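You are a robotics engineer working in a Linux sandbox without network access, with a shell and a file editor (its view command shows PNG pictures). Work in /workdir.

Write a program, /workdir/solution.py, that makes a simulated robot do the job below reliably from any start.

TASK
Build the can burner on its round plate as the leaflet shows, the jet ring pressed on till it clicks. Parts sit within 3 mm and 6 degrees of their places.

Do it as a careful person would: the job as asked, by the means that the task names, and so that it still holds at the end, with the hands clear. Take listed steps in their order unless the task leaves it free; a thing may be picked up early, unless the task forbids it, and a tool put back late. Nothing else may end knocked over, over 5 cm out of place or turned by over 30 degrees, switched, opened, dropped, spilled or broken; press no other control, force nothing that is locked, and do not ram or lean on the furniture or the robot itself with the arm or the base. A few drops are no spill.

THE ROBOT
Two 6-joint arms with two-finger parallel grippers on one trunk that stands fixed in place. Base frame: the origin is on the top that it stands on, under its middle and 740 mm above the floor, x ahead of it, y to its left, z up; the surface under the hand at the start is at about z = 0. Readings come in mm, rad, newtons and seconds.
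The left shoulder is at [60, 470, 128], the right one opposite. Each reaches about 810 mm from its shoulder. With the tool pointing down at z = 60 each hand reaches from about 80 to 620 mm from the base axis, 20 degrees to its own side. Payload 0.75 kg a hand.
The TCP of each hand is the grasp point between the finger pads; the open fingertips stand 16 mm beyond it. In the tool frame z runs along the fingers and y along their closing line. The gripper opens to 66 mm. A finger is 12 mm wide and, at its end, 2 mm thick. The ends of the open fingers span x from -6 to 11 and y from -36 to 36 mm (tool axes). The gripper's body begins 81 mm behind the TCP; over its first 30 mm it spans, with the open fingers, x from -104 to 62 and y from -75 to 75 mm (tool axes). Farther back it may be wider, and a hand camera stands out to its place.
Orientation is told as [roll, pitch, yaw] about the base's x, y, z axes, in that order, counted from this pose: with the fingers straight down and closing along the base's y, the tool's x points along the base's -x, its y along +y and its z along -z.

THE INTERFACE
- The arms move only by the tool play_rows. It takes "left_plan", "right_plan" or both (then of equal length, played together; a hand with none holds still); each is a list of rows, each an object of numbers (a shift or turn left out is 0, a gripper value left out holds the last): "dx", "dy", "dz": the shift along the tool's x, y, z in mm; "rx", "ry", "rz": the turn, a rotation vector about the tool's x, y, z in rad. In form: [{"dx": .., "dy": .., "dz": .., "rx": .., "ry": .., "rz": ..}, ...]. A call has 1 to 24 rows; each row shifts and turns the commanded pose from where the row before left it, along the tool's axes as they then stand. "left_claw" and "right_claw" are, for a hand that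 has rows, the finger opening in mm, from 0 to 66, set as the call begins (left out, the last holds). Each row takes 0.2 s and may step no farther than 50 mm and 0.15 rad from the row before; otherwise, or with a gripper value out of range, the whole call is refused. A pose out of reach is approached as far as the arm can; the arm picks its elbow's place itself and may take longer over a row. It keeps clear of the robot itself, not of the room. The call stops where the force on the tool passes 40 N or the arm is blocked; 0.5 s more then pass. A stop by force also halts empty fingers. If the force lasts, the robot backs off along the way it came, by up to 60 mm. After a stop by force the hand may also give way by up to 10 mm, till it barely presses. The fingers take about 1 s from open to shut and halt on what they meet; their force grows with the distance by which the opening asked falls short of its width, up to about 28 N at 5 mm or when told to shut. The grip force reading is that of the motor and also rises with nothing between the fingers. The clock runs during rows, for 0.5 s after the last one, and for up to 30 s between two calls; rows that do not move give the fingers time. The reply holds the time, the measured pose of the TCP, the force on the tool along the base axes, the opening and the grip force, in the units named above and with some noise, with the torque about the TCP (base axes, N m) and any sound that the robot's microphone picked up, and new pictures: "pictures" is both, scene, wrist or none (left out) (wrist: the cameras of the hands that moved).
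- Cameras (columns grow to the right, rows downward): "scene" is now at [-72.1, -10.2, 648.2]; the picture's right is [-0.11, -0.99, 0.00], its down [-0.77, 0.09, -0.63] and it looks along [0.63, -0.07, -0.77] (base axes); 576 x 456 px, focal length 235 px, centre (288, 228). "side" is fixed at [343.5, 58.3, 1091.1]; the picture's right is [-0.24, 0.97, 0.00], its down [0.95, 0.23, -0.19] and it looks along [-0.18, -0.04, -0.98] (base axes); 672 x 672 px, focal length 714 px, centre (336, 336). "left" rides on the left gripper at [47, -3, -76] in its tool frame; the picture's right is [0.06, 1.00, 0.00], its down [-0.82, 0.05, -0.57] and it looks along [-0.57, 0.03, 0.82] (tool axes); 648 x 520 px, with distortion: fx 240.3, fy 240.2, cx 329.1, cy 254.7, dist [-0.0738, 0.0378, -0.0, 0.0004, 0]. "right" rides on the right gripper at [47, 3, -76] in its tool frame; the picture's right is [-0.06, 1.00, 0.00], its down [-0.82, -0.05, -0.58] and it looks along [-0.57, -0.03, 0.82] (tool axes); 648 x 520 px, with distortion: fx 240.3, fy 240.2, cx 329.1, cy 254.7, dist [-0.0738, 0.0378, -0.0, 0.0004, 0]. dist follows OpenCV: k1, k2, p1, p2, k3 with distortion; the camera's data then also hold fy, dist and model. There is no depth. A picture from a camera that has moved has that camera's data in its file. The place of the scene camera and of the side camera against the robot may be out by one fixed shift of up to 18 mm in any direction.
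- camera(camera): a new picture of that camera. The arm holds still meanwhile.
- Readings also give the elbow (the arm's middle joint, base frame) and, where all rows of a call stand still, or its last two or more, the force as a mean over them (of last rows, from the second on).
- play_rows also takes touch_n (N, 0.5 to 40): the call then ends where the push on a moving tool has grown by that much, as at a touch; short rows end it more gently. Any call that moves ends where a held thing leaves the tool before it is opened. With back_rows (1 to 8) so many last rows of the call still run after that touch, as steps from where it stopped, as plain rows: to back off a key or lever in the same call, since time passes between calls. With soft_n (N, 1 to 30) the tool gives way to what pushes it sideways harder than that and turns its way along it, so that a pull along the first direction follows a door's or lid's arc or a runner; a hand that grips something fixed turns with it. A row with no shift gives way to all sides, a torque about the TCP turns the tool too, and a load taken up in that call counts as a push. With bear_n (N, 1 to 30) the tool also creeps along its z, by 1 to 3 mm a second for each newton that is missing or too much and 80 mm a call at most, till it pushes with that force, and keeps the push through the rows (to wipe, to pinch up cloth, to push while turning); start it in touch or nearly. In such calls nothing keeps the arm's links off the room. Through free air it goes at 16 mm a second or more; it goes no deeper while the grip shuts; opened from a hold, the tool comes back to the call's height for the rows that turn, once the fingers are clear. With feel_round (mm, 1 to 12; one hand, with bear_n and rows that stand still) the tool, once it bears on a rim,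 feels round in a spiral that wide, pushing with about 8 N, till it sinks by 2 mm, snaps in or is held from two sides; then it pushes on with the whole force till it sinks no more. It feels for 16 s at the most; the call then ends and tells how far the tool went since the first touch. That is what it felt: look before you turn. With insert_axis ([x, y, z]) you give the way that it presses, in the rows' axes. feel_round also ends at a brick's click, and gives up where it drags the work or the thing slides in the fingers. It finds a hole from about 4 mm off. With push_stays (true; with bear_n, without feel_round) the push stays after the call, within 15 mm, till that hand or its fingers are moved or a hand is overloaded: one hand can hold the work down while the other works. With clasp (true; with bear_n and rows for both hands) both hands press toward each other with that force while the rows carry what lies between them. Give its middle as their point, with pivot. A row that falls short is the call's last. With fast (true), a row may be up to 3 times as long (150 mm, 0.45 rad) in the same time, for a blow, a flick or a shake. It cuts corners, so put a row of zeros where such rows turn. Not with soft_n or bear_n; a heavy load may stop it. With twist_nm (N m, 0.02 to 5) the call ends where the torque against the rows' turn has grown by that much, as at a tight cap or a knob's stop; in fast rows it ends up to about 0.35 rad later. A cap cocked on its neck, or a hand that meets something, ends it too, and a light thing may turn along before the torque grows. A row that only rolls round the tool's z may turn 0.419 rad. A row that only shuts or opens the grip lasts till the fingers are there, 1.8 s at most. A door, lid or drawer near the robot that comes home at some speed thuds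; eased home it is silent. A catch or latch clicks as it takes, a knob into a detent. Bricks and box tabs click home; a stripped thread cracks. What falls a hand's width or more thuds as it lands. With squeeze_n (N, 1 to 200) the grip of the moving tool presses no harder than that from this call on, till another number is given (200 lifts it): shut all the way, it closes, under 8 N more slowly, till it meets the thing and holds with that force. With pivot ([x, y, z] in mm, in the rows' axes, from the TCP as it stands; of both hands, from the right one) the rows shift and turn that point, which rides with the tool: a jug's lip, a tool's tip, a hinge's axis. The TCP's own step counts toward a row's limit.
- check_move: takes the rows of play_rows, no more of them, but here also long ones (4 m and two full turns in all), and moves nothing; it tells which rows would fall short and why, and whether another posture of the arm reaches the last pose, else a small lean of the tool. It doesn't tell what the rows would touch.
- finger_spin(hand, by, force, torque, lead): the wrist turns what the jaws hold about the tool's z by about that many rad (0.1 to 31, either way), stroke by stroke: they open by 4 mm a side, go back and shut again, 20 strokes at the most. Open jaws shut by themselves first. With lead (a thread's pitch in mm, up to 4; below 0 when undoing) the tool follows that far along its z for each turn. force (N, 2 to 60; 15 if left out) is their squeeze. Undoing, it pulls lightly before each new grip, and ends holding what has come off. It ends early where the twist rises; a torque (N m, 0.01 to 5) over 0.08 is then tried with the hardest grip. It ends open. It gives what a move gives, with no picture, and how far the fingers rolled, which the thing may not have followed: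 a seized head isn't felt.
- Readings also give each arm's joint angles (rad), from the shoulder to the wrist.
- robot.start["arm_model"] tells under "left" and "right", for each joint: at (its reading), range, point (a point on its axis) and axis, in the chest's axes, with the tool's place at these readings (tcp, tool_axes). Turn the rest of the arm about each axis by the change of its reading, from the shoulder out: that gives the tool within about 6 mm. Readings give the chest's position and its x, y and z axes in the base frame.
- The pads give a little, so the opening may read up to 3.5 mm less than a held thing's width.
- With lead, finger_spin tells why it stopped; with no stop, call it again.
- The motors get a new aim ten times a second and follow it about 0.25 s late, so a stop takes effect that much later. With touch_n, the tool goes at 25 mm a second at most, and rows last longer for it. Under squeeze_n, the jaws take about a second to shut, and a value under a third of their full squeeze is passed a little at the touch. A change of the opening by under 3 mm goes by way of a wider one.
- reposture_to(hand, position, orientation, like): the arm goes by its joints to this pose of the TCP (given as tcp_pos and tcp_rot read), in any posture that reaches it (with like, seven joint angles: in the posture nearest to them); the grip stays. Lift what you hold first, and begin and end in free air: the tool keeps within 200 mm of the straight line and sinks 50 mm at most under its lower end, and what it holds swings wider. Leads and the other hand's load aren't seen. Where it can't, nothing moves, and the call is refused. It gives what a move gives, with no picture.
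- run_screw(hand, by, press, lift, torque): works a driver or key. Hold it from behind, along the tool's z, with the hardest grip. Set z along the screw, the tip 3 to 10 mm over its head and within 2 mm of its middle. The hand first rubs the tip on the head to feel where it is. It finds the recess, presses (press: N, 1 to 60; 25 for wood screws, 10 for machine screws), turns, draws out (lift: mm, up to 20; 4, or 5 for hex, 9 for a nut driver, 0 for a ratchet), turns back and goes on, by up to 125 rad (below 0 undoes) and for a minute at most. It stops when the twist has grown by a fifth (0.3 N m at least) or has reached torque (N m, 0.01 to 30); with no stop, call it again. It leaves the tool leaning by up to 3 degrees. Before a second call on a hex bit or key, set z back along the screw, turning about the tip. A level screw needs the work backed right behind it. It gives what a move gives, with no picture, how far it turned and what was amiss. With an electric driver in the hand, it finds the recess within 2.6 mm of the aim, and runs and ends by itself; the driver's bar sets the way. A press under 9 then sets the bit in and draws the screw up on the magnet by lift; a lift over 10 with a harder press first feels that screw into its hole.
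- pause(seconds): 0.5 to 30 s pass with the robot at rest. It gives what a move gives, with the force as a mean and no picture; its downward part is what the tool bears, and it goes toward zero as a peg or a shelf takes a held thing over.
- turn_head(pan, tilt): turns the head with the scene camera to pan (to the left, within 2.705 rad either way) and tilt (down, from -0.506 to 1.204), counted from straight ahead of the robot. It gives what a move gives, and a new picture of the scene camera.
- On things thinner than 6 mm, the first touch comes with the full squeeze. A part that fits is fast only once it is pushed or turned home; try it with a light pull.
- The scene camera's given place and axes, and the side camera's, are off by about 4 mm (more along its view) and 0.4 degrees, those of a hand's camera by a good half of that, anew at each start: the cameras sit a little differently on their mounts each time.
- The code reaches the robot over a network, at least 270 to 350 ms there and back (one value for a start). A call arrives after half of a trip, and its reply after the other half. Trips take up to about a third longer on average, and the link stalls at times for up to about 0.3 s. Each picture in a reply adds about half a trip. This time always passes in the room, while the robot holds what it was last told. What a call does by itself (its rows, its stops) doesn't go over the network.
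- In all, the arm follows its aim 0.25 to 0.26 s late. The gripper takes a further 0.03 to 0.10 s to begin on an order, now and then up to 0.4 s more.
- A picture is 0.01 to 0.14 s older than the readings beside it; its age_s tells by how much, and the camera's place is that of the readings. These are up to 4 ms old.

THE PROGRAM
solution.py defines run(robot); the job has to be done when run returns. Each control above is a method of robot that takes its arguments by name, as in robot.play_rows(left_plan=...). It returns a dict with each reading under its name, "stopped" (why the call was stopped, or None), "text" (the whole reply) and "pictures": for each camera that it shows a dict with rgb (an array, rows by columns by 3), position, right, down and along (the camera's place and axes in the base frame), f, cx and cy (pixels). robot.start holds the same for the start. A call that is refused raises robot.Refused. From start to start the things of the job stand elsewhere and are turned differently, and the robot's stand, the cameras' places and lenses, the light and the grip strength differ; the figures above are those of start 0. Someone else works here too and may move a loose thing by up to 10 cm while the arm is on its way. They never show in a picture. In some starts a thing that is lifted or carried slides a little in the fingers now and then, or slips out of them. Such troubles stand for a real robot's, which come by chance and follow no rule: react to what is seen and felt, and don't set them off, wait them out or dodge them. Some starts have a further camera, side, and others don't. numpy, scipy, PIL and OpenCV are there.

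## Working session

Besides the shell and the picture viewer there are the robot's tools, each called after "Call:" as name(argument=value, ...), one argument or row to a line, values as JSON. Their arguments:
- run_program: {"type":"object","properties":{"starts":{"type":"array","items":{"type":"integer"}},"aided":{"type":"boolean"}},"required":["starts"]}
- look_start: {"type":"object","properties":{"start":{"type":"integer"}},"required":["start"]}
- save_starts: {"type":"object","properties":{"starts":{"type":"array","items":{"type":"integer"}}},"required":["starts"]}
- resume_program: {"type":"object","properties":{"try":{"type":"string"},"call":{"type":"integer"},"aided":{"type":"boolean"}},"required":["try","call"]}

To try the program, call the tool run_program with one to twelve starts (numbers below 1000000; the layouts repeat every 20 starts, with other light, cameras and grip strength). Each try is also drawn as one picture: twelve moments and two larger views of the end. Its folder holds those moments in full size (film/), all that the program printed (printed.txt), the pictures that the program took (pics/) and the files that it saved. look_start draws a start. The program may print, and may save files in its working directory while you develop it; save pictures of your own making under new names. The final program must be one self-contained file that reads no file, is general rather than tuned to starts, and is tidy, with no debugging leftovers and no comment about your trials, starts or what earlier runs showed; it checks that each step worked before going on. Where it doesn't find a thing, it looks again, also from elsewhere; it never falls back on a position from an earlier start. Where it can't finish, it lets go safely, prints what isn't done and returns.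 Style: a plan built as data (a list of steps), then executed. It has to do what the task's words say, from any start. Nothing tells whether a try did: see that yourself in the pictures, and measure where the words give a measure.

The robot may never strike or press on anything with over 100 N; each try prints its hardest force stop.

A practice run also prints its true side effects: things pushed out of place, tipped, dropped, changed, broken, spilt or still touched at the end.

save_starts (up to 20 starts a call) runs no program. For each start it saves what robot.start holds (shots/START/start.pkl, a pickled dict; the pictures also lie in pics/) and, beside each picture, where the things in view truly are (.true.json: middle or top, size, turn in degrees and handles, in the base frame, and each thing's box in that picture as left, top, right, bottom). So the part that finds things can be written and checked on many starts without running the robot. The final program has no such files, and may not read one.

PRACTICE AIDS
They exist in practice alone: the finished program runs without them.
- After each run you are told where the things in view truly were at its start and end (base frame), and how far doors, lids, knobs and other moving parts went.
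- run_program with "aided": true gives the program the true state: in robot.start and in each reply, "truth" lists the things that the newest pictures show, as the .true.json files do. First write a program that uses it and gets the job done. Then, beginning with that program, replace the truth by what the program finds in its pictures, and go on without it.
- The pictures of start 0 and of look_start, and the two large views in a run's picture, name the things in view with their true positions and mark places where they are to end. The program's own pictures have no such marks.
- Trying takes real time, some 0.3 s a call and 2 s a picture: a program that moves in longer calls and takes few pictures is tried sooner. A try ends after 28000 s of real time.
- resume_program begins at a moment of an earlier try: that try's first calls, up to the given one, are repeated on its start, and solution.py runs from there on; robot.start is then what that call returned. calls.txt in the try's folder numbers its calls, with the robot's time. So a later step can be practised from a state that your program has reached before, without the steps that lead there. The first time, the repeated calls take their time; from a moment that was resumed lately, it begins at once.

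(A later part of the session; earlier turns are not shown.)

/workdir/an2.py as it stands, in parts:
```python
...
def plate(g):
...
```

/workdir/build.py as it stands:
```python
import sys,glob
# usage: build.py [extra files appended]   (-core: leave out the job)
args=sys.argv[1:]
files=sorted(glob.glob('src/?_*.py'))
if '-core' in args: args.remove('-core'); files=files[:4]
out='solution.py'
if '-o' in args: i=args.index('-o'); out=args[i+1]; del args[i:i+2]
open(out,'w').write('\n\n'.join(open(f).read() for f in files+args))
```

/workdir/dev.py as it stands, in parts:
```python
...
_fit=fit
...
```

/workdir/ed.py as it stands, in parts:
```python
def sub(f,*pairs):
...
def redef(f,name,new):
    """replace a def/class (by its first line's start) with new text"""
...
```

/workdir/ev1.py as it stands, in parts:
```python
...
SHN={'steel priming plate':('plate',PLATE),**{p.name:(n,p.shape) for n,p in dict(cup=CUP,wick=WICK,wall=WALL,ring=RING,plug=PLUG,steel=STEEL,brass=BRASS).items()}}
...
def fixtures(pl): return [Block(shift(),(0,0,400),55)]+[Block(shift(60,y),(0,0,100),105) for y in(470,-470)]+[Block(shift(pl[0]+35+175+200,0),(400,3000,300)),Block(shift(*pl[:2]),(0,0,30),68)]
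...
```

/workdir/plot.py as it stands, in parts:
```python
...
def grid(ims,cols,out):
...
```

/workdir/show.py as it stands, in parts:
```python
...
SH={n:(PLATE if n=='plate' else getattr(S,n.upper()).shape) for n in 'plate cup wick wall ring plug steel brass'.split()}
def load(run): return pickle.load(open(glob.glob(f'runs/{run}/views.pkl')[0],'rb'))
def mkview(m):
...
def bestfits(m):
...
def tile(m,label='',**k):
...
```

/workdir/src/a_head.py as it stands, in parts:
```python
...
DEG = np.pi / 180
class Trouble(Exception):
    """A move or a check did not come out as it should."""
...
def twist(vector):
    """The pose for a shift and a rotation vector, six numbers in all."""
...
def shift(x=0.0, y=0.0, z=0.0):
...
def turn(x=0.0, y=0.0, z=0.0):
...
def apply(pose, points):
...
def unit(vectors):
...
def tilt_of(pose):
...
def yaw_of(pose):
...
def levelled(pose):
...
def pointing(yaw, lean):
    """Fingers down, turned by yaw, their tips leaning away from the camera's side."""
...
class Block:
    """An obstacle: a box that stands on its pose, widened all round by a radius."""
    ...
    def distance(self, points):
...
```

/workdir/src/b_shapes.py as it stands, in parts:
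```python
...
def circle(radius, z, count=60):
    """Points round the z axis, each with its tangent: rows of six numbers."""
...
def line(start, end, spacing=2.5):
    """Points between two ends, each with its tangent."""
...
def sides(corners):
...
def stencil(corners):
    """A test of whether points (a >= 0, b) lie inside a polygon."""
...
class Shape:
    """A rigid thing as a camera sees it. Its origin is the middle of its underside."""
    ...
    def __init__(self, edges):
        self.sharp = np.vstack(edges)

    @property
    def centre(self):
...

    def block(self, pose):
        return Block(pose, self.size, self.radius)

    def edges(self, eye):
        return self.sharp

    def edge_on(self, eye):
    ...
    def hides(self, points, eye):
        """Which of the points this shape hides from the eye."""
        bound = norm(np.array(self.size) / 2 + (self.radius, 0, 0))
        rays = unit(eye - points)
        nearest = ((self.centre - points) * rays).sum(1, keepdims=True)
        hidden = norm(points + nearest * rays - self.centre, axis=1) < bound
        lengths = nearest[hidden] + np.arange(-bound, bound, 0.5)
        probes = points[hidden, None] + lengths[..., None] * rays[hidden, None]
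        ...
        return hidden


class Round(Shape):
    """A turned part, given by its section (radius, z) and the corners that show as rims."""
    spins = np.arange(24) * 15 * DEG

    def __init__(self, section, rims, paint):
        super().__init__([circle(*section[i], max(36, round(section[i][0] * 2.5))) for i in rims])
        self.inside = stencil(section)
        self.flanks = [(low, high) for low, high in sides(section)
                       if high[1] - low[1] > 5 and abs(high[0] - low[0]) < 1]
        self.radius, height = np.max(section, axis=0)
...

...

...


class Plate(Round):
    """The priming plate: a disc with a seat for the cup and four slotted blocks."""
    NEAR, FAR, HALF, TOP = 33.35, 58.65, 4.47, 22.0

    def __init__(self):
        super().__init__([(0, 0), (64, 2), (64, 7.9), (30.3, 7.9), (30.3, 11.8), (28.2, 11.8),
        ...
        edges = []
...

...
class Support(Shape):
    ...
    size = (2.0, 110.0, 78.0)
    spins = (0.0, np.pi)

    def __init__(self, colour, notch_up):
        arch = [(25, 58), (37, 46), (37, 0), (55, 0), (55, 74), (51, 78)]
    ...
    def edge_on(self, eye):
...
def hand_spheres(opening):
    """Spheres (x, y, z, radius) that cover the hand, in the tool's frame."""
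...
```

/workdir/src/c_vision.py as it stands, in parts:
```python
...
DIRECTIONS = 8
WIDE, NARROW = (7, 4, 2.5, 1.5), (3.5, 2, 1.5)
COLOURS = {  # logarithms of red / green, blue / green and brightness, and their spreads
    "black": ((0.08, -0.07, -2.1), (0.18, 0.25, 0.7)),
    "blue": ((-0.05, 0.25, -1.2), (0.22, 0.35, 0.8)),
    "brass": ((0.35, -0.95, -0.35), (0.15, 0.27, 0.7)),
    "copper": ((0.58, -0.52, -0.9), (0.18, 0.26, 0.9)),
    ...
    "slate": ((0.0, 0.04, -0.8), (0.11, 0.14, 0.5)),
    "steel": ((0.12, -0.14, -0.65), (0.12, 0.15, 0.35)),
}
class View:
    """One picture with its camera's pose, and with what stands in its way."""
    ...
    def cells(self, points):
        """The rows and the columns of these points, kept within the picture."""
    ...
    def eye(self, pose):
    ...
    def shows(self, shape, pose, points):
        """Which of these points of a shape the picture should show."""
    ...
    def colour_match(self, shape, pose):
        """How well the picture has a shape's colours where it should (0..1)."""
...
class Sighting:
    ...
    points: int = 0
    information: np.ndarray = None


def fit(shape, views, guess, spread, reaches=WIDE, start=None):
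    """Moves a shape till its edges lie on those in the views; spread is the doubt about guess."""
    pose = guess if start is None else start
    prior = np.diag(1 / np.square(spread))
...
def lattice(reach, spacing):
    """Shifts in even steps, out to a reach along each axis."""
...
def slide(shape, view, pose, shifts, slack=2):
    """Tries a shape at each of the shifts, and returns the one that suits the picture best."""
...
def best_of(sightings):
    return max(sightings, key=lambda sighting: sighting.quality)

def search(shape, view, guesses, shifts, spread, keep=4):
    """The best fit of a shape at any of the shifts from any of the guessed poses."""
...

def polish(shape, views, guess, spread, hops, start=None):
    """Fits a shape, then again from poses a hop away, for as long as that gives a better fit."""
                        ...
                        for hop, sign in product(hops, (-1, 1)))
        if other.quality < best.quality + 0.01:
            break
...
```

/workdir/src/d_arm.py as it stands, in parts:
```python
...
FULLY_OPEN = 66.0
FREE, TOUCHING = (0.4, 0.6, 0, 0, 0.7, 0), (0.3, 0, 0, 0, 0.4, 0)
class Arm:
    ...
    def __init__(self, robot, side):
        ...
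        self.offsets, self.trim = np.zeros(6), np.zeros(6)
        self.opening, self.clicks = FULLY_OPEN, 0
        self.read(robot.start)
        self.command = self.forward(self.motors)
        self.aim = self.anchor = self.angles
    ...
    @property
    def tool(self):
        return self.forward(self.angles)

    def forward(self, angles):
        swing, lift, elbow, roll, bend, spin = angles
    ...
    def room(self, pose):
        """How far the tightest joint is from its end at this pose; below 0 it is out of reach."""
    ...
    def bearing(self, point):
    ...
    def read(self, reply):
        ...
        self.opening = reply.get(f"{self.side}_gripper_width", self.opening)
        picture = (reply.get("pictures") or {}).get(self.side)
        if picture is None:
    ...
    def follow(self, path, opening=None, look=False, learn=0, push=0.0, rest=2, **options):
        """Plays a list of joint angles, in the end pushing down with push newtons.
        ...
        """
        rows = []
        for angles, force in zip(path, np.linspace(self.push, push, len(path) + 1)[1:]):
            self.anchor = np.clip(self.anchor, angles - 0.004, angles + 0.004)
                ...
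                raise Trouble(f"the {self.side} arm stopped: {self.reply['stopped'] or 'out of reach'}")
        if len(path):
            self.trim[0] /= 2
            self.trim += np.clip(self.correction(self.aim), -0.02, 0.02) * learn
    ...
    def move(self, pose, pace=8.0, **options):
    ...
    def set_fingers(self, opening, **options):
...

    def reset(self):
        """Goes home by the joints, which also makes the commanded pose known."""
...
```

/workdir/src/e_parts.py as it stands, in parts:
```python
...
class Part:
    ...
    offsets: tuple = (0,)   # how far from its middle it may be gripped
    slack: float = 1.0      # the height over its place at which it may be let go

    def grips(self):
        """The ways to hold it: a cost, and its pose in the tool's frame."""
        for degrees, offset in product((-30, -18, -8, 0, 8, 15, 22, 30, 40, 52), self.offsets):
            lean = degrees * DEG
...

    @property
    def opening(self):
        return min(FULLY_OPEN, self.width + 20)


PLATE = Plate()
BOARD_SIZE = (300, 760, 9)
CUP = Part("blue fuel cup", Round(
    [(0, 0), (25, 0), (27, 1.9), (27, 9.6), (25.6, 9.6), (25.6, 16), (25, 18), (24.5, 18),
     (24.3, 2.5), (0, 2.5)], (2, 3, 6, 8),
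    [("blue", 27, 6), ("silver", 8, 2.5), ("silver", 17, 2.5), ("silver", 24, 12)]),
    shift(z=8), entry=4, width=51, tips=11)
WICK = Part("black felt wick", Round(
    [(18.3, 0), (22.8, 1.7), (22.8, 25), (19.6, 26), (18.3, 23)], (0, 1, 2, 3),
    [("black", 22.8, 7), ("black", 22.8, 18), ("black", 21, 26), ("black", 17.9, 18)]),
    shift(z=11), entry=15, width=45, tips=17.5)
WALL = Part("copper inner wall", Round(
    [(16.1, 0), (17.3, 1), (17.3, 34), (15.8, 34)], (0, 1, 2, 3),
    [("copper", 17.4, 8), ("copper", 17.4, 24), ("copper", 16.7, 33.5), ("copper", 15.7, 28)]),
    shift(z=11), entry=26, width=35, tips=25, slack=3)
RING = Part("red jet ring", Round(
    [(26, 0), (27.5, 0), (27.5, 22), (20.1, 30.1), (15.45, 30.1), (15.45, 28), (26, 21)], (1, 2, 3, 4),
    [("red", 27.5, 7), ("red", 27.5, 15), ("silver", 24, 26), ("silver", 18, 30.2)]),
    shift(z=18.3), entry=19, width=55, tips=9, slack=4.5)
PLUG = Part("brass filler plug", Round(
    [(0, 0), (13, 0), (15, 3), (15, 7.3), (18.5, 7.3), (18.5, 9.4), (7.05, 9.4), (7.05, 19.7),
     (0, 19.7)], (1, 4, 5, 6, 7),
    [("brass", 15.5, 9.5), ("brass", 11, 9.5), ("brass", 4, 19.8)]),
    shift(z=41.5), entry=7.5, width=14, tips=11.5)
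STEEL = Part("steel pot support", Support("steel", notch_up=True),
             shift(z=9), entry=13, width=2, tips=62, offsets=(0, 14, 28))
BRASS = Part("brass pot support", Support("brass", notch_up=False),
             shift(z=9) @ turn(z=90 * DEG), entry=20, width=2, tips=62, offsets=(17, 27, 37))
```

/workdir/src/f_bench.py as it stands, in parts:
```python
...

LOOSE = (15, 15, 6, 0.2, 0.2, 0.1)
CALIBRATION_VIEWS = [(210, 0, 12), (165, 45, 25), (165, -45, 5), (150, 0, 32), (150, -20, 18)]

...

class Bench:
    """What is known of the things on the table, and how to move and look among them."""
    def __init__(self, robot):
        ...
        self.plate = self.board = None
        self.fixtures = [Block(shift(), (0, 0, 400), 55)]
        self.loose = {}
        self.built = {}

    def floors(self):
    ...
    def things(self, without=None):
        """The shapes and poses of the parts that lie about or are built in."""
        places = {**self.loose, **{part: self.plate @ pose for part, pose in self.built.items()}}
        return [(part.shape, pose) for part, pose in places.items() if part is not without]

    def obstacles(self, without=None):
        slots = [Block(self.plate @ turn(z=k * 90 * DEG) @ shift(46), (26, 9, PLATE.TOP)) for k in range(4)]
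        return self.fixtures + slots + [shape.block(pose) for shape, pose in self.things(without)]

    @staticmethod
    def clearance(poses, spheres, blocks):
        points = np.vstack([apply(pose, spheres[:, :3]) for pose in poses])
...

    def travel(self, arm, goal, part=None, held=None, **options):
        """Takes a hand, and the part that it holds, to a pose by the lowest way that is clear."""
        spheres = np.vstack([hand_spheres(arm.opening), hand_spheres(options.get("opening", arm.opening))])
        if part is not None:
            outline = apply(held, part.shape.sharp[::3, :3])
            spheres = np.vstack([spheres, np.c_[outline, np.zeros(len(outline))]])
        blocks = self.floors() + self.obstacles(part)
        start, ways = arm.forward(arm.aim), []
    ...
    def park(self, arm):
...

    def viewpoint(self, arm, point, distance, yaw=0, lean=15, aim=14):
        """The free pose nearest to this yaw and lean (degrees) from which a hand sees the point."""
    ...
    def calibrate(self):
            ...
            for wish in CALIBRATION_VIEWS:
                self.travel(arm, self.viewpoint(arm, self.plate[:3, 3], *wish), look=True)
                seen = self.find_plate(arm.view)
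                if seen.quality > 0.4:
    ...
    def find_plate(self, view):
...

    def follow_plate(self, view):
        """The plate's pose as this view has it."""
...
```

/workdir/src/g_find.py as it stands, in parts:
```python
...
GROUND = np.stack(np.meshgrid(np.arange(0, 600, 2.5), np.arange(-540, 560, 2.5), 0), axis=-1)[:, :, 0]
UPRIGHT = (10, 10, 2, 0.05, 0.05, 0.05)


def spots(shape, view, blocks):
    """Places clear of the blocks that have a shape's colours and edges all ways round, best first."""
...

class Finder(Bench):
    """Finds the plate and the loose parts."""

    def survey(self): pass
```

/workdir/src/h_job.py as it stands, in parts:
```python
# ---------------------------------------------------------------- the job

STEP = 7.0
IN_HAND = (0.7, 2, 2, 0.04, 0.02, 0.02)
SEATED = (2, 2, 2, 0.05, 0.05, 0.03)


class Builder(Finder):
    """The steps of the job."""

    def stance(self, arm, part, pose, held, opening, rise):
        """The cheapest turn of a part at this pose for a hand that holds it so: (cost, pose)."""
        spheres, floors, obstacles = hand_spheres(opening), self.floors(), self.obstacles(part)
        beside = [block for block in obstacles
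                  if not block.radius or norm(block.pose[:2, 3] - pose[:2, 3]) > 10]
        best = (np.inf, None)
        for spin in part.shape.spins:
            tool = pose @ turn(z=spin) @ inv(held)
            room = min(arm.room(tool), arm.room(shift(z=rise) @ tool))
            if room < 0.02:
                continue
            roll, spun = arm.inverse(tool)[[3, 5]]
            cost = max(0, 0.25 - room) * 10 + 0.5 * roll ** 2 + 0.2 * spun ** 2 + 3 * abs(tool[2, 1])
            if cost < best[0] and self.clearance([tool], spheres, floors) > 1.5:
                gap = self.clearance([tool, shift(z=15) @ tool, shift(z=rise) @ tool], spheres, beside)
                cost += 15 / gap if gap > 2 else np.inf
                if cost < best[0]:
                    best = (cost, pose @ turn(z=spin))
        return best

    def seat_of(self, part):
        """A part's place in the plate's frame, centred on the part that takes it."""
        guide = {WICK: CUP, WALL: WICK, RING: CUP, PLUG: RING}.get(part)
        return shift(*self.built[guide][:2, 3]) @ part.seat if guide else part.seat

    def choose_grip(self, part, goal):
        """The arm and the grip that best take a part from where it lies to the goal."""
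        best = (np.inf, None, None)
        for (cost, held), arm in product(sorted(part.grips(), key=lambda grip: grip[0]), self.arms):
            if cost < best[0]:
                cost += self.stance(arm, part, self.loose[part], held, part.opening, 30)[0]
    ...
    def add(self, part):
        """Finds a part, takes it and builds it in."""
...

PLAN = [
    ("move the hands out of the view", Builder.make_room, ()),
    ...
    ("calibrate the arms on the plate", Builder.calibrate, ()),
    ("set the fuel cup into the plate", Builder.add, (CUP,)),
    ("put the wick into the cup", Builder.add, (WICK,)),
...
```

```bash
cd /workdir && python3 - <<'E'
from ed import *
redef('g','detect','''
def detect(shape, view, blocks, turns=(turn(),), count=16):
    """Where a shape may be, with qualities that count both edges and colours, best first."""
    reach = 20 if shape.radius else 44
    found = []
    for spot in spots(shape, view, blocks)[:count]:
        seen = search(shape, view, [shift(*spot) @ shape.resting(way) for way in turns],
                      lattice((reach, reach, 0), 2), LOOSE if len(turns) > 1 else UPRIGHT)
        seen.q,seen.c=seen.quality,view.colour_match(shape, seen.pose)
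        seen.quality *= seen.c**.5
        found.append(seen)
    return sorted(found, key=lambda seen: -seen.quality)
''')
sub('b','''    def edges(self, eye):
        return self.sharp
''','''    def resting(self, way):
        """Its pose, turned this way, with its middle over the origin and its lowest point at z = 0."""
        return shift(*-apply(way, self.centre)[:2], -apply(way, self.hull)[:, 2].min()) @ way

    def edges(self, eye):
        return self.sharp
''','''        self.sharp = np.vstack(edges)
''','''        self.sharp = np.vstack(edges)
        self.hull = self.sharp[::3, :3]
''','''        self.inside = stencil(section)
''','''        self.inside = stencil(section)
        self.hull = np.vstack([circle(*corner, 16)[:, :3] for corner in section if corner[0]])
''','''    spins = np.arange(24) * 15 * DEG
''','''    spins = np.arange(24) * 15 * DEG
    ways = [turn(z=yaw * DEG) @ turn(y=tilt * DEG)
            for tilt, step in ((0, 360), (25, 90), (90, 20), (180, 360)) for yaw in range(0, 360, step)]
''','''    spins = (0.0, np.pi)
''','''    spins = (0.0, np.pi)
    ways = [turn(y=lean * DEG) for lean in (0, -3, 3)]
''')
sub('c','(0.12, 0.15, 0.35)','(0.15, 0.17, 0.4)','(0.08, -0.07, -2.1), (0.18, 0.25, 0.7)','(0.08, -0.07, -2.0), (0.2, 0.27, 0.7)')
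E
python3 build.py dev.py
cat > ev3.py <<'E'
from ev1 import *
S.fit=S._fit
R={}
for r in sys.argv[1:]:
    V=load(r);T={};seen=set()
    for m in V:
        T.update({t['name']:np.array(t['centre']) for t in m['truth'] or [] if t['name'] in SHN})
        if m['ctx'][:2]!=['pick','travel'] or not m['fits']: continue
        v=mkview(m);pl=T['steel priming plate'];F=fixtures(pl)[:4]
        for k,(n,sh) in SHN.items():
            if n=='plate' or norm(T[k][:2]-pl[:2])<10: continue
            t0=time.time();L=detect(sh,v,F,sh.ways,6 if sh.radius else 12);t0=time.time()-t0
            vis=v.clear[v.cells(circle(22,0,12)[:,:3]+T[k])].mean()>.8
            d=[norm(apply(x.pose,sh.centre)[:2]-T[k][:2]) for x in L]
            t=[x for x,e in zip(L,d) if e<20];f=[x for x,e in zip(L,d) if e>=20]
            fm=lambda x:'%d(%d,%d)'%(x.quality*100,x.q*100,x.c*100)
            if vis: R.setdefault(n+' true',[]).append((t[0].quality if t else 0,(fm(t[0]) if t else '0')+'@%d'%(norm(v.pose[:3,3]-T[k])/10)))
            if f: R.setdefault(n+' false',[]).append((-f[0].quality,fm(f[0])+'n%d@%d'%(f[0].points,norm(v.eye(f[0].pose))/10)))
for k in sorted(R): print(k,len(R[k]),*[x[1] for x in sorted(R[k])[:7]])
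print(t0)
E
export OMP_NUM_THREADS=1 OPENBLAS_NUM_THREADS=1; time python3 ev3.py 016_start1 016_start3 016_start4 016_start5 016_start6 016_start9
```

```text
brass false 57 38(55,48)n357@60 31(54,33)n356@65 23(74,9)n330@15 23(30,59)n283@31 22(44,25)n86@37 21(32,43)n356@58 18(75,6)n244@15
brass true 38 0@16 0@16 0@16 0@16 0@17 0@26 0@47
cup false 7 33(47,51)n117@25 29(34,72)n118@31 27(37,55)n118@25 21(42,25)n82@21 18(45,16)n112@22 15(21,51)n79@13 10(22,23)n107@27
cup true 6 23(58,16)@13 42(48,78)@13 44(58,59)@14 45(63,51)@14 53(60,77)@14 53(62,73)@13
plug false 33 19(57,12)n31@43 18(47,15)n156@41 16(38,17)n102@57 16(35,20)n102@39 14(35,17)n63@37 14(38,13)n152@23 11(33,11)n102@43
plug true 14 0(48,0)@53 0(54,0)@13 17(54,10)@37 24(51,23)@50 26(41,41)@63 27(50,29)@33 30(43,50)@25
ring false 27 44(61,52)n191@25 31(57,30)n125@28 29(44,44)n170@55 29(43,44)n141@24 26(35,57)n212@13 25(38,43)n152@30 25(43,33)n127@58
ring true 12 0@20 46(65,50)@14 52(62,70)@14 52(67,62)@48 53(68,61)@66 54(67,66)@48 55(68,66)@14
steel false 47 63(82,59)n238@16 58(74,62)n255@16 56(74,57)n310@33 54(70,60)n327@32 42(49,74)n353@64 40(76,28)n329@20 36(54,44)n328@28
steel true 24 0@20 0@44 0@50 0@55 0@59 24(58,18)@18 30(51,33)@19
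wall false 21 19(45,19)n115@52 19(39,23)n117@44 18(47,14)n137@56 17(45,15)n129@31 15(31,23)n125@16 15(37,16)n133@46 13(26,25)n78@24
wall true 8 29(57,25)@16 38(54,50)@14 39(68,34)@14 48(60,65)@14 49(60,64)@14 49(69,50)@14 50(64,60)@17
wick false 15 30(51,35)n29@26 29(33,77)n147@72 22(45,23)n165@13 19(28,46)n136@32 19(45,17)n82@25 19(35,28)n17@25 18(36,26)n164@24
wick true 6 53(68,60)@14 57(73,62)@14 60(78,59)@14 64(83,60)@14 67(84,63)@13 68(81,70)@13
0.2744927406311035
real	1m41.043s
user	1m40.462s
sys	0m0.512s
```

```bash
cd /workdir && cat > t.py <<'E'
from show import *
ims=[]
for r in sorted(glob.glob('runs/016*')):
    done=set()
    for m in load(r[5:]):
        for n,f in bestfits(m).items():
            if f['ctx']=='examine' and f['q']>.4 and n not in done:
                done.add(n);v=mkview(m);c=v.colour_match(SH[n],f['pose'])
                if c<.4:
                    P=np.vstack([p[v.shows(SH[n],f['pose'],p)] for _,p in SH[n].paint]);col=np.median(v.image[v.cells(apply(f['pose'],P))],0)
                    ims.append(tile(m,'%s c%.2f %s '%(r[-2:],c,col.astype(int)),size=300))
grid(ims,6,'v/a.png')
E
python3 t.py
```

```text
(no output)
```

View /workdir/v/a.png

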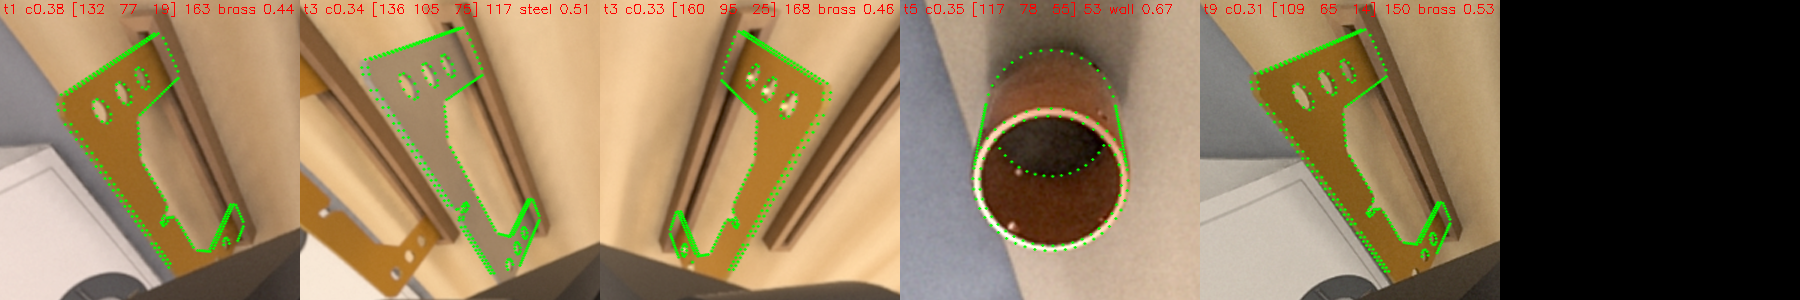

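```bash
cd /workdir && cat > t.py <<'E'
from ev1 import *
S.fit=S._fit
for r in sorted(glob.glob('runs/01[56]*')):
    done=set();o=[]
    for m in load(r[5:]):
        for n,f in bestfits(m).items():
            if f['ctx']=='examine' and f['q']>.4 and n not in done and SH[n].radius:
                done.add(n);v=mkview(m);sh=SH[n];c=apply(f['pose'],sh.centre)
                L=[slide(sh,v,shift(c[0]+3,c[1]+3,6)@sh.resting(w),lattice((20,20,0),2)) for w in sh.ways]
                Fs=[S._fit(sh,[v],x.pose,LOOSE) for x in L]
                g=lambda A:'/'.join('%d'%(100*max(x.quality for x in A[s])) for s in(slice(0,5),slice(5,-1),slice(-1,None)))
                o.append('%s %s %s(%d)'%(n[:2],g(L),g(Fs),100*f['q']))
    print(r[-2:],*o)
E
python3 t.py
```

```text
t6 cu 73/48/70 67/31/62(65) wi 76/45/69 82/27/65(64) wa 73/49/73 68/34/60(68) ri 76/44/54 78/26/61(78) pl 70/45/66 64/24/54(64)
t9 cu 69/47/68 60/29/63(56) wi 71/48/69 74/30/59(62) wa 68/50/68 47/28/52(47) ri 53/39/37 70/23/25(73) pl 58/40/60 55/27/55(54)
t1 cu 65/45/68 55/33/57(55) wi 66/46/64 73/28/60(73) wa 72/53/72 61/31/59(60) ri 66/42/58 65/25/55(65) pl 70/43/64 57/28/53(58)
t3 cu 68/53/63 49/28/51(77) wi 79/51/74 84/25/66(85) wa 76/51/75 60/32/57(58) ri 60/44/45 68/23/28(69) pl 77/45/64 60/23/39(60)
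t4 cu 70/48/71 62/30/46(63) wi 69/44/63 81/31/64(81) wa 69/50/69 59/31/58(57) ri 45/35/40 61/24/24(61) pl 60/40/49 64/24/25(64)
t5 cu 67/41/68 44/26/52(63) wi 61/38/57 68/24/57(69) wa 67/48/68 67/32/58(67) ri 75/45/54 73/26/58(74) pl 69/46/67 64/27/56(64)
t6 cu 74/49/71 66/29/63(61) wi 73/46/67 83/32/65(83) wa 74/50/75 69/35/62(69) ri 79/45/57 78/28/60(79) pl 65/45/68 63/25/53(63)
t9 cu 68/46/70 60/29/58(54) wi 75/44/69 78/27/62(79) wa 67/48/67 48/30/53(50) ri 60/39/38 71/22/21(71) pl 53/39/61 53/26/54(52)
```

```bash
cd /workdir && python3 - <<'E'
from ed import *
# ---- shapes
sub('b','''    def block(self, pose):''','''    @property
    def bound(self):
        return norm(np.array(self.size) / 2 + (self.radius, 0, 0))

    def block(self, pose):''','''        bound = norm(np.array(self.size) / 2 + (self.radius, 0, 0))
''','','axis=1) < bound','axis=1) < self.bound','np.arange(-bound, bound, 0.5)','np.arange(-self.bound, self.bound, 0.5)',
'''    NEAR, FAR, HALF, TOP = 33.35, 58.65, 4.47, 22.0
''','''    NEAR, FAR, HALF, TOP = 33.35, 58.65, 4.47, 22.0
    ways = [turn(z=yaw * DEG) for yaw in range(-40, 41, 10)]
''')
s=open('src/b_shapes.py').read()+'''

def hand_blocks(tool):
    """A hand as an obstacle to the other one: fingers, body and wrist."""
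    return [Block(tool @ shift(z=-60), (50, 100, 76)), Block(tool @ shift(-21, 0, -140), (166, 150, 70)),
            Block(tool @ shift(z=-250), (0, 0, 110), 55)]
''';open('src/b_shapes.py','w').write(s)
# ---- vision
sub('c','''    information: np.ndarray = None
''','''    information: np.ndarray = None

    @property
    def evidence(self):
        return (self.quality - 0.2) * self.points
''','key=lambda sighting: sighting.quality','key=lambda sighting: sighting.evidence','other.quality < best.quality + 0.01','other.evidence < best.evidence + 4',
'(0.35, -0.95, -0.35), (0.15, 0.27, 0.7)','(0.35, -1.0, -0.35), (0.19, 0.32, 0.7)',
'''WIDE, NARROW = (7, 4, 2.5, 1.5), (3.5, 2, 1.5)
''','''WIDE, NARROW = (7, 4, 2.5, 1.5), (3.5, 2, 1.5)
LOOSE = (15, 15, 6, 0.2, 0.2, 0.1)
''','''def polish(''','''def refine(shape, view, pose):
    """Fits a shape that lies near this pose, trying it tipped a little each way."""
    for reach in (11, 4):
        guesses = [pose @ shift(*shape.centre) @ turn(*np.multiply(way, 0.6 * reach / shape.bound))
                   @ shift(*-shape.centre) for way in ((0, 0), (1, 0), (-1, 0), (0, 1), (0, -1))]
        seen = search(shape, view, guesses, lattice((reach, reach, reach / 2), reach / 7), LOOSE)
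        pose = seen.pose
    return seen


def polish(''')
sub('f','LOOSE = (15, 15, 6, 0.2, 0.2, 0.1)\n','')
# ---- arm
sub('d','''        self.opening, self.clicks = FULLY_OPEN, 0
''','''        self.opening, self.clicks = FULLY_OPEN, 0
        self.load = self.held = None
''','''        picture = (reply''','''        if self.load and self.opening < self.load.least_width:
            self.load = None
        picture = (reply''','''    def forward(self, angles):''','''    @property
    def carried(self):
        """The shape and pose of the part in the hand, as a list."""
        return [(self.load.shape, self.tool @ self.held)] if self.load else []

    def forward(self, angles):''','''        rows = []
        for angles, force''','''        rows, load = [], self.load
        for angles, force''','''        if len(path):
''','''        if load is not self.load:
            raise Trouble(f"the {load.name} slipped out of the fingers")
        if len(path):
''','''    def reset(self):''','''    def look(self):
        self.read(self.robot.camera(camera=self.side))

    def reset(self):''')
# ---- parts
sub('e','''    @property
    def opening(self):''','''    @property
    def least_width(self):
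        return max(self.width - 6, 0.5)

    @property
    def opening(self):''','width=51, tips=11','width=51, tips=10','tips=17.5','tips=14.5, slack=2.5, reversible=True','tips=25, slack=3','tips=23.5, slack=4.5, reversible=True','tips=11.5','tips=10.5',
'''at which it may be let go
''','''at which it may be let go
    reversible: bool = False
''','BOARD_SIZE = (300, 760, 9)\n','''BOARD_SIZE = (300, 760, 9)
BOARD = Shape([line(*ends, 15) for ends in sides([(-150, -380, 9), (150, -380, 9), (150, 380, 9), (-150, 380, 9)])])
''')
open('src/e_parts.py','a').write('KIT = (CUP, WICK, WALL, RING, PLUG, STEEL, BRASS)\n')
# ---- bench
sub('f','''        self.fixtures = [Block(shift(), (0, 0, 400), 55)]
''','''        self.fixtures = [Block(shift(), (0, 0, 400), 55)]
        self.fixtures += [Block(shift(*arm.shoulder[:2]), (0, 0, 60), 100) for arm in self.arms]
        self.racks = {}
''','''        return self.fixtures + slots + [''','''        racks = [Block(pose, (16, 125, 14)) for pose in self.racks.values()]
        return self.fixtures + slots + racks + [''','''    @staticmethod
    def clearance''','''    def surroundings(self, arm):
        """All that a hand keeps clear of, with room for the other hand to go down."""
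        other = self.other(arm).tool
        return self.floors() + self.obstacles(arm.load) + hand_blocks(other) + hand_blocks(shift(z=-40) @ other)

    @staticmethod
    def clearance''',
'goal, part=None, held=None, **options','goal, **options','''        if part is not None:
            outline = apply(held, part.shape.sharp[::3, :3])
''','''        if arm.load:
            outline = apply(arm.held, arm.load.shape.hull)
''','blocks = self.floors() + self.obstacles(part)','blocks = self.surroundings(arm)')
redef('f','viewpoint','''
    def viewpoint(self, arm, point, distance, yaw=0, lean=15):
        """The free pose nearest to this distance, yaw and lean (degrees) from which a hand sees the point."""
        spheres, blocks = hand_spheres(FULLY_OPEN), self.surroundings(arm)
        changes = product((0, 25, 50, 90), range(-75, 76, 15), range(-63, 36, 7))
        for farther, more_yaw, more_lean in sorted(changes, key=lambda change: norm(np.divide(change, (5, 3, 1)))):
            sight = arm.mount[:3, 3] + (distance + farther) * LINE_OF_SIGHT
            pose = (shift(*point) @ pointing(arm.bearing(point) + (yaw + more_yaw) * DEG,
                                             (lean + more_lean) * DEG) @ shift(*-sight))
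            if arm.room(pose) > 0.05 and self.clearance([pose], spheres, blocks) > 20:
                return pose
        raise Trouble(f"the {arm.side} hand has no view of {np.round(point)}")

    def look_at(self, arm, *wish):
        self.travel(arm, self.viewpoint(arm, *wish), opening=FULLY_OPEN, look=True)
''')
sub('f','CALIBRATION_VIEWS = ','LINE_OF_SIGHT = np.array([-0.24, 0, 0.97])\nCALIBRATION_VIEWS = ','self.travel(arm, self.viewpoint(arm, self.plate[:3, 3], *wish), look=True)','self.look_at(arm, self.plate[:3, 3], *wish)','self.find_plate(arm.view)','find_plate(arm.view, self.plate)')
for n in 'examine','follow_plate','find_plate': redef('f',n,'')
sub('f','''class Bench:''','''def find_plate(view, near):
    """Fits the plate in a hand's picture, from a rough pose."""
    guesses = [levelled(near) @ twist((0, 0, z, 0, 0, yaw * DEG)) for z, yaw in product((-12, 0, 12), (-8, 0, 8))]
    rough = best_of(slide(PLATE, view, guess, lattice((60, 60, 0), 4), slack=4) for guess in guesses).pose
    guesses = [rough @ twist((0, 0, z, 0, 0, yaw * DEG)) for z, yaw in product((-8, 0, 8), range(-12, 13, 4))]
    spread = (15, 15, 15, 0.06, 0.06, 0.1)
    rough = search(PLATE, view, guesses, lattice((10, 10, 0), 1.6), spread).pose
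    return polish(PLATE, [view], levelled(rough), spread, np.diag(spread)[3:] * 0.7, rough)


class Bench:''')
# ---- finder
redef('g','detect','''
def detect(shape, view, blocks, any_way=False):
    """Where a shape may be: pairs of a score for its edges and colours and a pose, best first."""
    reach = 20 if shape.radius else 44
    found = []
    for spot in spots(shape, view, blocks)[:10 if any_way else 16]:
        guesses = [shift(*spot) @ shape.resting(way) for way in (shape.ways if any_way else [turn()])]
        seen = search(shape, view, guesses, lattice((reach, reach, 0), 2), LOOSE, keep=6)
        if any_way and seen.quality > 0.3:
            seen = best_of([seen, refine(shape, view, seen.pose)])
        if seen.points > 70 and not shape.edge_on(view.eye(seen.pose)):
            found.append((seen.quality * np.sqrt(0.1 + view.colour_match(shape, seen.pose)), seen.pose))
    return sorted(found, key=lambda pair: -pair[0])
''')
sub('g','UPRIGHT = (10, 10, 2, 0.05, 0.05, 0.05)\n','''MAYBE, LIKELY, SURE = 0.24, 0.35, 0.45
SWEEP = [(x, y, 20) for y, x in product((70, 280, -70, -280), (150, 290, 430))]
''')
redef('g','Finder','''
class Finder(Bench):
    """Finds the plate and the loose parts."""

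    def overview(self, pan=0.0):
        for arm in self.arms:
            self.park(arm)
        return View(self.robot.turn_head(pan=pan, tilt=1.0)["pictures"]["scene"])

    def survey(self):
        """Finds the plate, the board under it and the parts in the head's picture."""
        for pan in (0.0, 0.3, -0.3):
            view = self.overview(pan)
            found = detect(PLATE, view, self.fixtures + [Block(shift(700), (440, 3000, 10))], any_way=True)
            if found and found[0][0] > LIKELY:
                break
        else:
            raise Trouble("the plate is not in sight")
        level = shift(*found[0][1][:2, 3], BOARD_SIZE[2]) @ turn(z=yaw_of(found[0][1]))
        self.plate = fit(PLATE, [view], level, LEVEL).pose
        board = search(BOARD, view, [shift(*self.plate[:2, 3])], lattice((120, 120, 0), 4), LEVEL).pose
        self.board = Block(board, BOARD_SIZE)
        leaflet = Block(board @ shift(165) @ turn(y=27 * DEG) @ shift(100), (200, 600, 300))
        self.fixtures.append(leaflet)
        self.take_stock(view)

    def take_stock(self, view):
        """Notes the loose parts that a picture shows."""
        view.blockers = [(part.shape, self.plate @ pose) for part, pose in self.built.items()]
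        blocks = self.fixtures + [Block(self.plate, (0, 0, 8), 68)]
        found = [(score, pose, part) for part in KIT if part not in self.built
                 for score, pose in detect(part.shape, view, blocks)]
        taken = {}
        for score, pose, part in sorted(found, key=lambda entry: -entry[0]):
            free = all(norm(pose[:2, 3] - other[:2, 3]) > 28 for other in taken.values())
            if free and part not in taken and score > (SURE if part in self.loose else LIKELY):
                taken[part] = pose
        self.loose.update(taken)

    def locate(self, part):
        """Finds a loose part close up: where it was, else where the head sees it, else anywhere."""
        shape, visited = part.shape, []
        blocks = self.fixtures + [Block(self.plate, (0, 0, 8), 24)] * bool(self.built)

        def leads(found):
            return [apply(pose, shape.centre) for score, pose in found[:2] if score > MAYBE]

        def places():
            if part in self.loose:
                yield apply(self.loose.pop(part), shape.centre)
            yield from leads(detect(shape, self.overview(), blocks, any_way=True))
            yield from np.array(SWEEP)

        for place in places():
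            for _ in range(3):
                if any(norm(place - other) < 25 for other in visited):
                    break
                visited.append(place)
                arm = self.arms[int(place[1] < 0)]
                self.park(self.other(arm))
                self.look_at(arm, place, 200, -0.5 * arm.bearing(place) / DEG, 40)
                self.take_stock(arm.view)
                found = detect(shape, arm.view, blocks, any_way=True)
                if not leads(found):
                    break
                if found[0][0] > LIKELY and norm(leads(found)[0] - place) < 70:
                    self.loose[part] = found[0][1]
                    return
                place = leads(found)[0]
        raise Trouble(f"the {part.name} is not to be found")

    def count_parts(self):
        """Makes sure that the whole kit is there, and notes the racks that the supports stand in."""
        for part in KIT:
            if part not in self.loose:
                self.locate(part)
        self.racks = {part: levelled(self.loose[part]) for part in (STEEL, BRASS)}

    def examine(self, arm, part):
        """Measures a loose part in the hand's newest picture."""
        arm.view.blockers = self.things(part)
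        if not part.shape.edge_on(arm.view.eye(self.loose[part])):
            seen = refine(part.shape, arm.view, self.loose[part])
            if seen.quality < 0.36:
                raise Trouble(f"the {part.name} is not where it was")
            self.loose[part] = seen.pose

    def follow_plate(self, view):
        """The plate's pose as this view has it."""
        seen = fit(PLATE, [view], levelled(self.plate), (3, 3, 1.5, 0.004, 0.004, 0.03))
        if seen.quality < 0.42:
            seen = best_of([seen, find_plate(view, self.plate)])
        if seen.quality < 0.3:
            found = detect(PLATE, view, self.fixtures, any_way=True)
            seen = best_of([seen] + [find_plate(view, pose) for _, pose in found[:2]])
        if seen.quality < 0.3:
            raise Trouble("the plate is not where it was")
        return seen.pose
''')
sub('g','MAYBE, LIKELY','LEVEL = (10, 10, 0.1, 0.001, 0.001, 0.05)\nMAYBE, LIKELY')
E
```

```text
(no output)
```

```bash
cd /workdir && python3 - <<'E'
from ed import *
redef('d','carried','')
s=open('src/d_arm.py').read()
print(s[s.index('def tool(self)')-20:s.index('def forward')+20])
sub('f','''        """The shapes and poses of the parts that lie about or are built in."""
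        places = {**self.loose, **{part: self.plate @ pose for part, pose in self.built.items()}}
''','''        """The shapes and poses of the parts that lie about, are built in or are held."""
        places = {**self.loose, **{part: self.plate @ pose for part, pose in self.built.items()},
                  **{arm.load: arm.tool @ arm.held for arm in self.arms if arm.load}}
''')
sub('e','def grips(self):','def grips(self, leans):','product((-30, -18, -8, 0, 8, 15, 22, 30, 40, 52), self.offsets)','product(leans, self.offsets)',
'"""The ways to hold it: a cost, and its pose in the tool\'s frame."""','"""The ways to hold it at these leans (degrees): a cost, and its pose in the tool\'s frame."""')
sub('g','(seen.quality * np.sqrt(0.1 + view.colour_match(shape, seen.pose)), seen.pose)','(rating(shape, view, seen), seen.pose)','def detect(','''def rating(shape, view, seen):
    """How well both the edges and the colours of a picture bear out a sighting."""
    return seen.quality * np.sqrt(0.1 + view.colour_match(shape, seen.pose))


def detect(''','pairs of a score for its edges and colours and a pose','pairs of a rating and a pose')
old=open('src/h_job.py').read()
stance=old[old.index('    def stance'):old.index('    def seat_of')]
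open('src/h_hand.py','w').write('''# ---------------------------------------------------------------- handling

STEP = 7.0
IN_HAND = (0.7, 2, 2, 0.04, 0.02, 0.02)
FINGERTIPS = np.array([3, 0, 16.0])


class Handler(Finder):
    """Picks parts up and puts them down."""

'''+stance+'''    def choose_grip(self, part, goal, leans):
        """The arm and the grip that best take a part from where it lies to the goal, or None."""
        least, choice = np.inf, None
        for (cost, held), arm in product(sorted(part.grips(leans), key=lambda grip: grip[0]), self.arms):
            if cost < least:
                cost += self.stance(arm, part, self.loose[part], held, part.opening, 30)[0]
            if cost < least:
                cost += self.stance(arm, part, goal, held, part.width + 12, part.entry + 17)[0]
            if cost < least:
                least, choice = cost, (arm, held)
        return choice

    def pick(self, part, arm, held):
        """Grips a loose part, correcting by sight on the way down, and lifts it."""
        self.park(self.other(arm))
        arm.focus = FINGERTIPS
        top = part.shape.size[2] - part.tips
        stations = [(100, top + 55)] * isinstance(part.shape, Support) + [(0, top + 35)]
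        stations += [(0, STEP * count) for count in np.arange(np.ceil(top / STEP + 1), -1, -1)]
        for aside, height in stations:
            pose = self.stance(arm, part, self.loose[part], held, part.opening, 30)[1]
            if pose is None:
                raise Trouble(f"the {arm.side} hand cannot get at the {part.name}")
            self.loose[part] = pose
            grasp = pose @ inv(held)
            way = unit(np.array([0, 0, 1]) - grasp[2, 1] * grasp[:3, 1])
            station = shift(*way * height) @ grasp @ shift(y=aside)
            if height >= top + 35:
                self.travel(arm, station, opening=part.opening, look=True)
            else:
                arm.move(station, 3.6, look=True, learn=FREE)
            self.examine(arm, part)
        arm.held = inv(arm.tool) @ self.loose[part]
        arm.held[1, 3] = 0
        arm.set_fingers(0, look=True)
        if not part.least_width < arm.opening < part.width + 5:
            arm.set_fingers(part.opening)
            raise Trouble(f"the fingers missed the {part.name}")
        arm.load = part
        self.follow_load(arm, [arm.view])
        arm.move(shift(z=30) @ arm.tool, 5, look=True)
        self.follow_load(arm, [arm.view])

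    def follow_load(self, arm, views):
        """Measures anew how a part sits in the fingers, where it may have slid or turned."""
        shape, pose = arm.load.shape, arm.tool @ arm.held
        for view in views:
            if not shape.edge_on(view.eye(pose)):
                view.blockers = [(PLATE, self.plate), *self.things(arm.load)]
                turned = [arm.tool @ shift(z=10) @ turn(y=angle) @ shift(z=-10) @ arm.held
                          for angle in np.arange(-3, 4) * 0.09]
                slides = lattice((6, 0, 12), 1.2) @ arm.tool[:3, :3].T
                kept, slid = fit(shape, [view], pose, IN_HAND), search(shape, view, turned, slides, IN_HAND)
                arm.held = inv(arm.tool) @ (slid if slid.evidence > kept.evidence + 10 else kept).pose
                return

    def free_spots(self, part):
        """The poses at which a part can be stood down, nearest first."""
        if part in self.racks:
            return [self.racks[part]]
        points = apply(self.board.pose, lattice((110, 330, 0), 55) + (0, 0, BOARD_SIZE[2]))
        gaps = np.min([block.distance(points) for block in self.obstacles(part)], axis=0)
        points = sorted(points[gaps > 65], key=lambda point: norm(point - self.loose[part][:3, 3]))
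        return [shift(*point) for point in points]

    def put_down(self, arm):
        """Stands the part in the hand on the nearest free spot that the grip allows."""
        part = arm.load
        goals = (self.stance(arm, part, spot, arm.held, part.width + 12, 30)[1] for spot in self.free_spots(part))
        goal = next((goal for goal in goals if goal is not None), None)
        if goal is None:
            goal = self.loose[part]
        arm.focus = arm.held[:3, 3]
        self.travel(arm, shift(z=5 * STEP) @ goal @ inv(arm.held), look=True)
        for count in (4, 3, 2, 1, 0):
            self.follow_load(arm, [arm.view])
            arm.move(shift(z=count * STEP) @ goal @ inv(arm.held), 3.6, look=count > 0, learn=FREE if count else 0)
        self.let_go(arm)

    def let_go(self, arm):
        part = arm.load
        if arm.push:
            arm.move(arm.tool)
        self.loose[part], arm.load = arm.tool @ arm.held, None
        arm.set_fingers(part.width + 11)
        arm.move(shift(z=32) @ arm.tool, 6)

    def recover(self):
        """Lifts the hands from what they were doing, and puts down what they hold."""
        for arm in sorted(self.arms, key=lambda arm: arm.load is not None):
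            if arm.tool[2, 3] < 130:
                arm.move(shift(z=40) @ arm.tool, 6)
            if arm.load:
                self.park(self.other(arm))
                self.put_down(arm)
            if arm.halted:
                self.park(arm)
                arm.reset()
''')
import os;os.remove('src/h_job.py')
open('src/i_job.py','w').write('''# ---------------------------------------------------------------- the job

SEATED = (2, 2, 2, 0.05, 0.05, 0.03)
GENTLE_LEANS = (-18, -8, 0, 8, 15, 22, 30)
ANY_LEANS = (-55, -45, -30, *GENTLE_LEANS, 40, 52, 65)


class Builder(Handler):
    """The steps of the job."""

    def seat_of(self, part, height):
        """Where a part belongs, in the plate's frame, while it is this high over its place.

        It starts centred on the part that takes it. The steel support leans in its slots,
        and the brass one leans with it till their notches have met.
        """
        lead = np.zeros(6)
        if part is BRASS:
            lead[4] = 0.85 * self.built[STEEL][0, 2]
        elif part in GUIDES:
            lead[:2] = self.built[GUIDES[part]][:2, 3]
        return shift(z=height) @ twist(lead * np.clip(height / 8, 0, 1)) @ part.seat

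    def sight(self, part, views):
        """Fits a part at its place."""
        for view in views:
            view.blockers = [(PLATE, self.plate), *self.things(part)]
        seat = self.plate @ part.seat
        views = [view for view in views if not part.shape.edge_on(view.eye(seat))]
        return best_of(fit(part.shape, views, seat, SEATED, start=seat @ turn(y=lean))
                       for lean in (-0.06, 0, 0.06))

    def measure(self, arm, watcher):
        """Measures the plate and the held part in the same pictures."""
        views = [arm.view]
        arm.view.blockers = self.things()
        self.plate = self.follow_plate(arm.view)
        if watcher:
            watcher.look()
            watcher.view.blockers = self.things()
            watcher.view.pose = self.plate @ inv(self.follow_plate(watcher.view)) @ watcher.view.pose
            views.append(watcher.view)
        self.follow_load(arm, views)
        if arm.load is BRASS:
            self.built[STEEL] = inv(self.plate) @ self.sight(STEEL, views).pose

    def insert(self, arm):
        """Carries a part to its place and lowers it in, correcting by sight at each step.

        A hand sees a support that it holds edge-on, so the other hand watches then.
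        """
        part = arm.load
        gate = part.entry + 2.5
        goal = self.stance(arm, part, self.plate @ part.seat, arm.held, part.width + 12, gate + 2 * STEP)[1]
        if goal is None:
            raise Trouble(f"the {part.name} is held so that it cannot reach its place")
        spin = inv(self.plate @ part.seat) @ goal

        def hand_at(height):
            return self.plate @ self.seat_of(part, height) @ spin @ inv(arm.held)

        aim = gate + 3 * STEP
        self.travel(arm, hand_at(aim), look=True)
        watcher = self.other(arm) if isinstance(part.shape, Support) else None
        if watcher:
            middle = apply(self.plate, np.array([0, 0, 40]))
            self.look_at(watcher, middle, 235, -45 * watcher.sign - watcher.bearing(middle) / DEG, 40)
        for _ in range(30):
            self.measure(arm, watcher)
            arm.focus = arm.held[:3, 3]
            miss = (inv(self.plate) @ arm.tool @ arm.held - self.seat_of(part, aim))[:3, 3]
            height, aside, last = aim + miss[2], norm(miss[:2]), aim
            if height < part.slack + (1.5 if arm.push else 0):
                return self.let_go(arm)
            behind = aim < part.entry and miss[2] > 3.5 or aim == part.slack - 2
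            if behind and arm.push or aim == gate and aside > 1.2 or aim > gate > height:
                aim = gate + 2 * STEP
            elif not behind:
                aim = max(aim - STEP, part.slack - 2)
            learn = 0 if aim >= last else FREE if aim > part.entry else TOUCHING
            arm.move(hand_at(aim), 3.9, look=True, learn=learn, push=4 * (behind and aim == last))
        raise Trouble(f"the {part.name} does not go in")

    def check(self, part):
        """Looks for a part at its place. Notes it as built in if it sits right; False if it is not there."""
        seat = self.plate @ part.seat
        arm = self.nearest_arm()
        middle = apply(seat, part.shape.centre)
        self.look_at(arm, middle, 165, -45 * arm.sign - arm.bearing(middle) / DEG,
                     25 if isinstance(part.shape, Round) else 42)
        arm.view.blockers = self.things()
        self.plate = self.follow_plate(arm.view)
        seen = self.sight(part, [arm.view])
        askew = best_of(refine(part.shape, arm.view, self.plate @ part.seat @ shift(z=share * part.entry))
                        for share in (0.3, 0.9))
        if askew.evidence > 1.25 * seen.evidence + 5 and askew.quality > seen.quality:
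            seen = askew
        self.built.pop(part, None)
        self.loose[part] = seen.pose
        if rating(part.shape, arm.view, seen) < 0.28:
            return False
        off = inv(self.plate @ part.seat) @ seen.pose
        if norm(off[:2, 3]) < 2.7 and abs(off[2, 3]) < 2.7 and tilt_of(off) < 5.5 * DEG:
            self.built[part] = inv(self.plate) @ self.loose.pop(part)
        return True

    def nearest_arm(self):
        """The arm that is nearer to the plate; the other one makes way."""
        arm = min(self.arms, key=lambda arm: norm(arm.tool[:3, 3] - self.plate[:3, 3]))
        self.park(self.other(arm))
        return arm

    def bring(self, part):
        """Takes a part to its place or, where no one grip serves for that, stands it up on a free spot."""
        poses = [self.loose[part]] + [self.loose[part] @ shift(z=part.shape.size[2]) @ turn(x=np.pi)] * part.reversible
        for self.loose[part] in poses:
            if grip := self.choose_grip(part, self.plate @ part.seat, GENTLE_LEANS):
                self.pick(part, *grip)
                return self.insert(grip[0])
        for spot, self.loose[part] in product(self.free_spots(part)[::3], poses):
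            if grip := self.choose_grip(part, spot, ANY_LEANS):
                self.pick(part, *grip)
                return self.put_down(grip[0])
        raise Trouble(f"the {part.name} lies so that no hand can take it")

    def add(self, part):
        """Builds a part in, trying again after a mishap."""
        for _ in range(8):
            try:
                self.recover()
                at_place = any(norm(arm.tool[:2, 3] - self.plate[:2, 3]) < 60 and arm.last_load is part
                               for arm in self.arms)
                if not (at_place and self.check(part)):
                    self.locate(part)
                if part in self.built:
                    return
                self.bring(part)
            except Trouble as trouble:
                print(f"Trying again: {trouble}.")
        raise Trouble(f"the {part.name} could not be built in")

    def press(self, part):
        """Presses a part down with both fingertips, a little harder each time, till it clicks."""
        top = np.array([0, 0, part.shape.size[2]])
        for _ in range(3):
            if any(arm.clicks for arm in self.arms):
                return
            arm = self.nearest_arm()
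            arm.focus = FINGERTIPS
            hand = pointing(arm.bearing(self.plate[:3, 3]), 0) @ shift(*-FINGERTIPS)
            for count in (4, 3, 2, 1, 0):
                pose = shift(z=count * STEP) @ shift(*apply(self.plate @ self.built[part], top)) @ hand
                if count == 4:
                    self.travel(arm, pose, opening=33, look=True)
                else:
                    arm.move(pose, 3.6, look=True, learn=FREE if count else 0)
                arm.view.blockers = self.things()
                self.plate = self.follow_plate(arm.view)
            for force in range(3, 22, 3):
                if not arm.clicks:
                    arm.follow([arm.aim] * 4, push=force)
            arm.follow([arm.aim] * 4)
            arm.move(shift(z=30) @ arm.tool, 5)
            self.check(part)
            if part not in self.built:
                self.add(part)
        raise Trouble(f"the {part.name} does not click")

    def make_room(self):
        for arm in self.arms:
            arm.reset()

    def clear_hands(self):
        self.recover()
        for arm in self.arms:
            self.park(arm)


'''+old[old.index('PLAN = ['):].replace('''    ("set the fuel cup''','''    ("make sure that all parts are there", Builder.count_parts, ()),
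    ("set the fuel cup'''))
open('src/e_parts.py','a').write('GUIDES = {WICK: CUP, WALL: WICK, RING: CUP, PLUG: RING}\n')
E
```

```text
    @property
    def tool(self):
        return self.forward(self.angles)


    def forward(self, an
```

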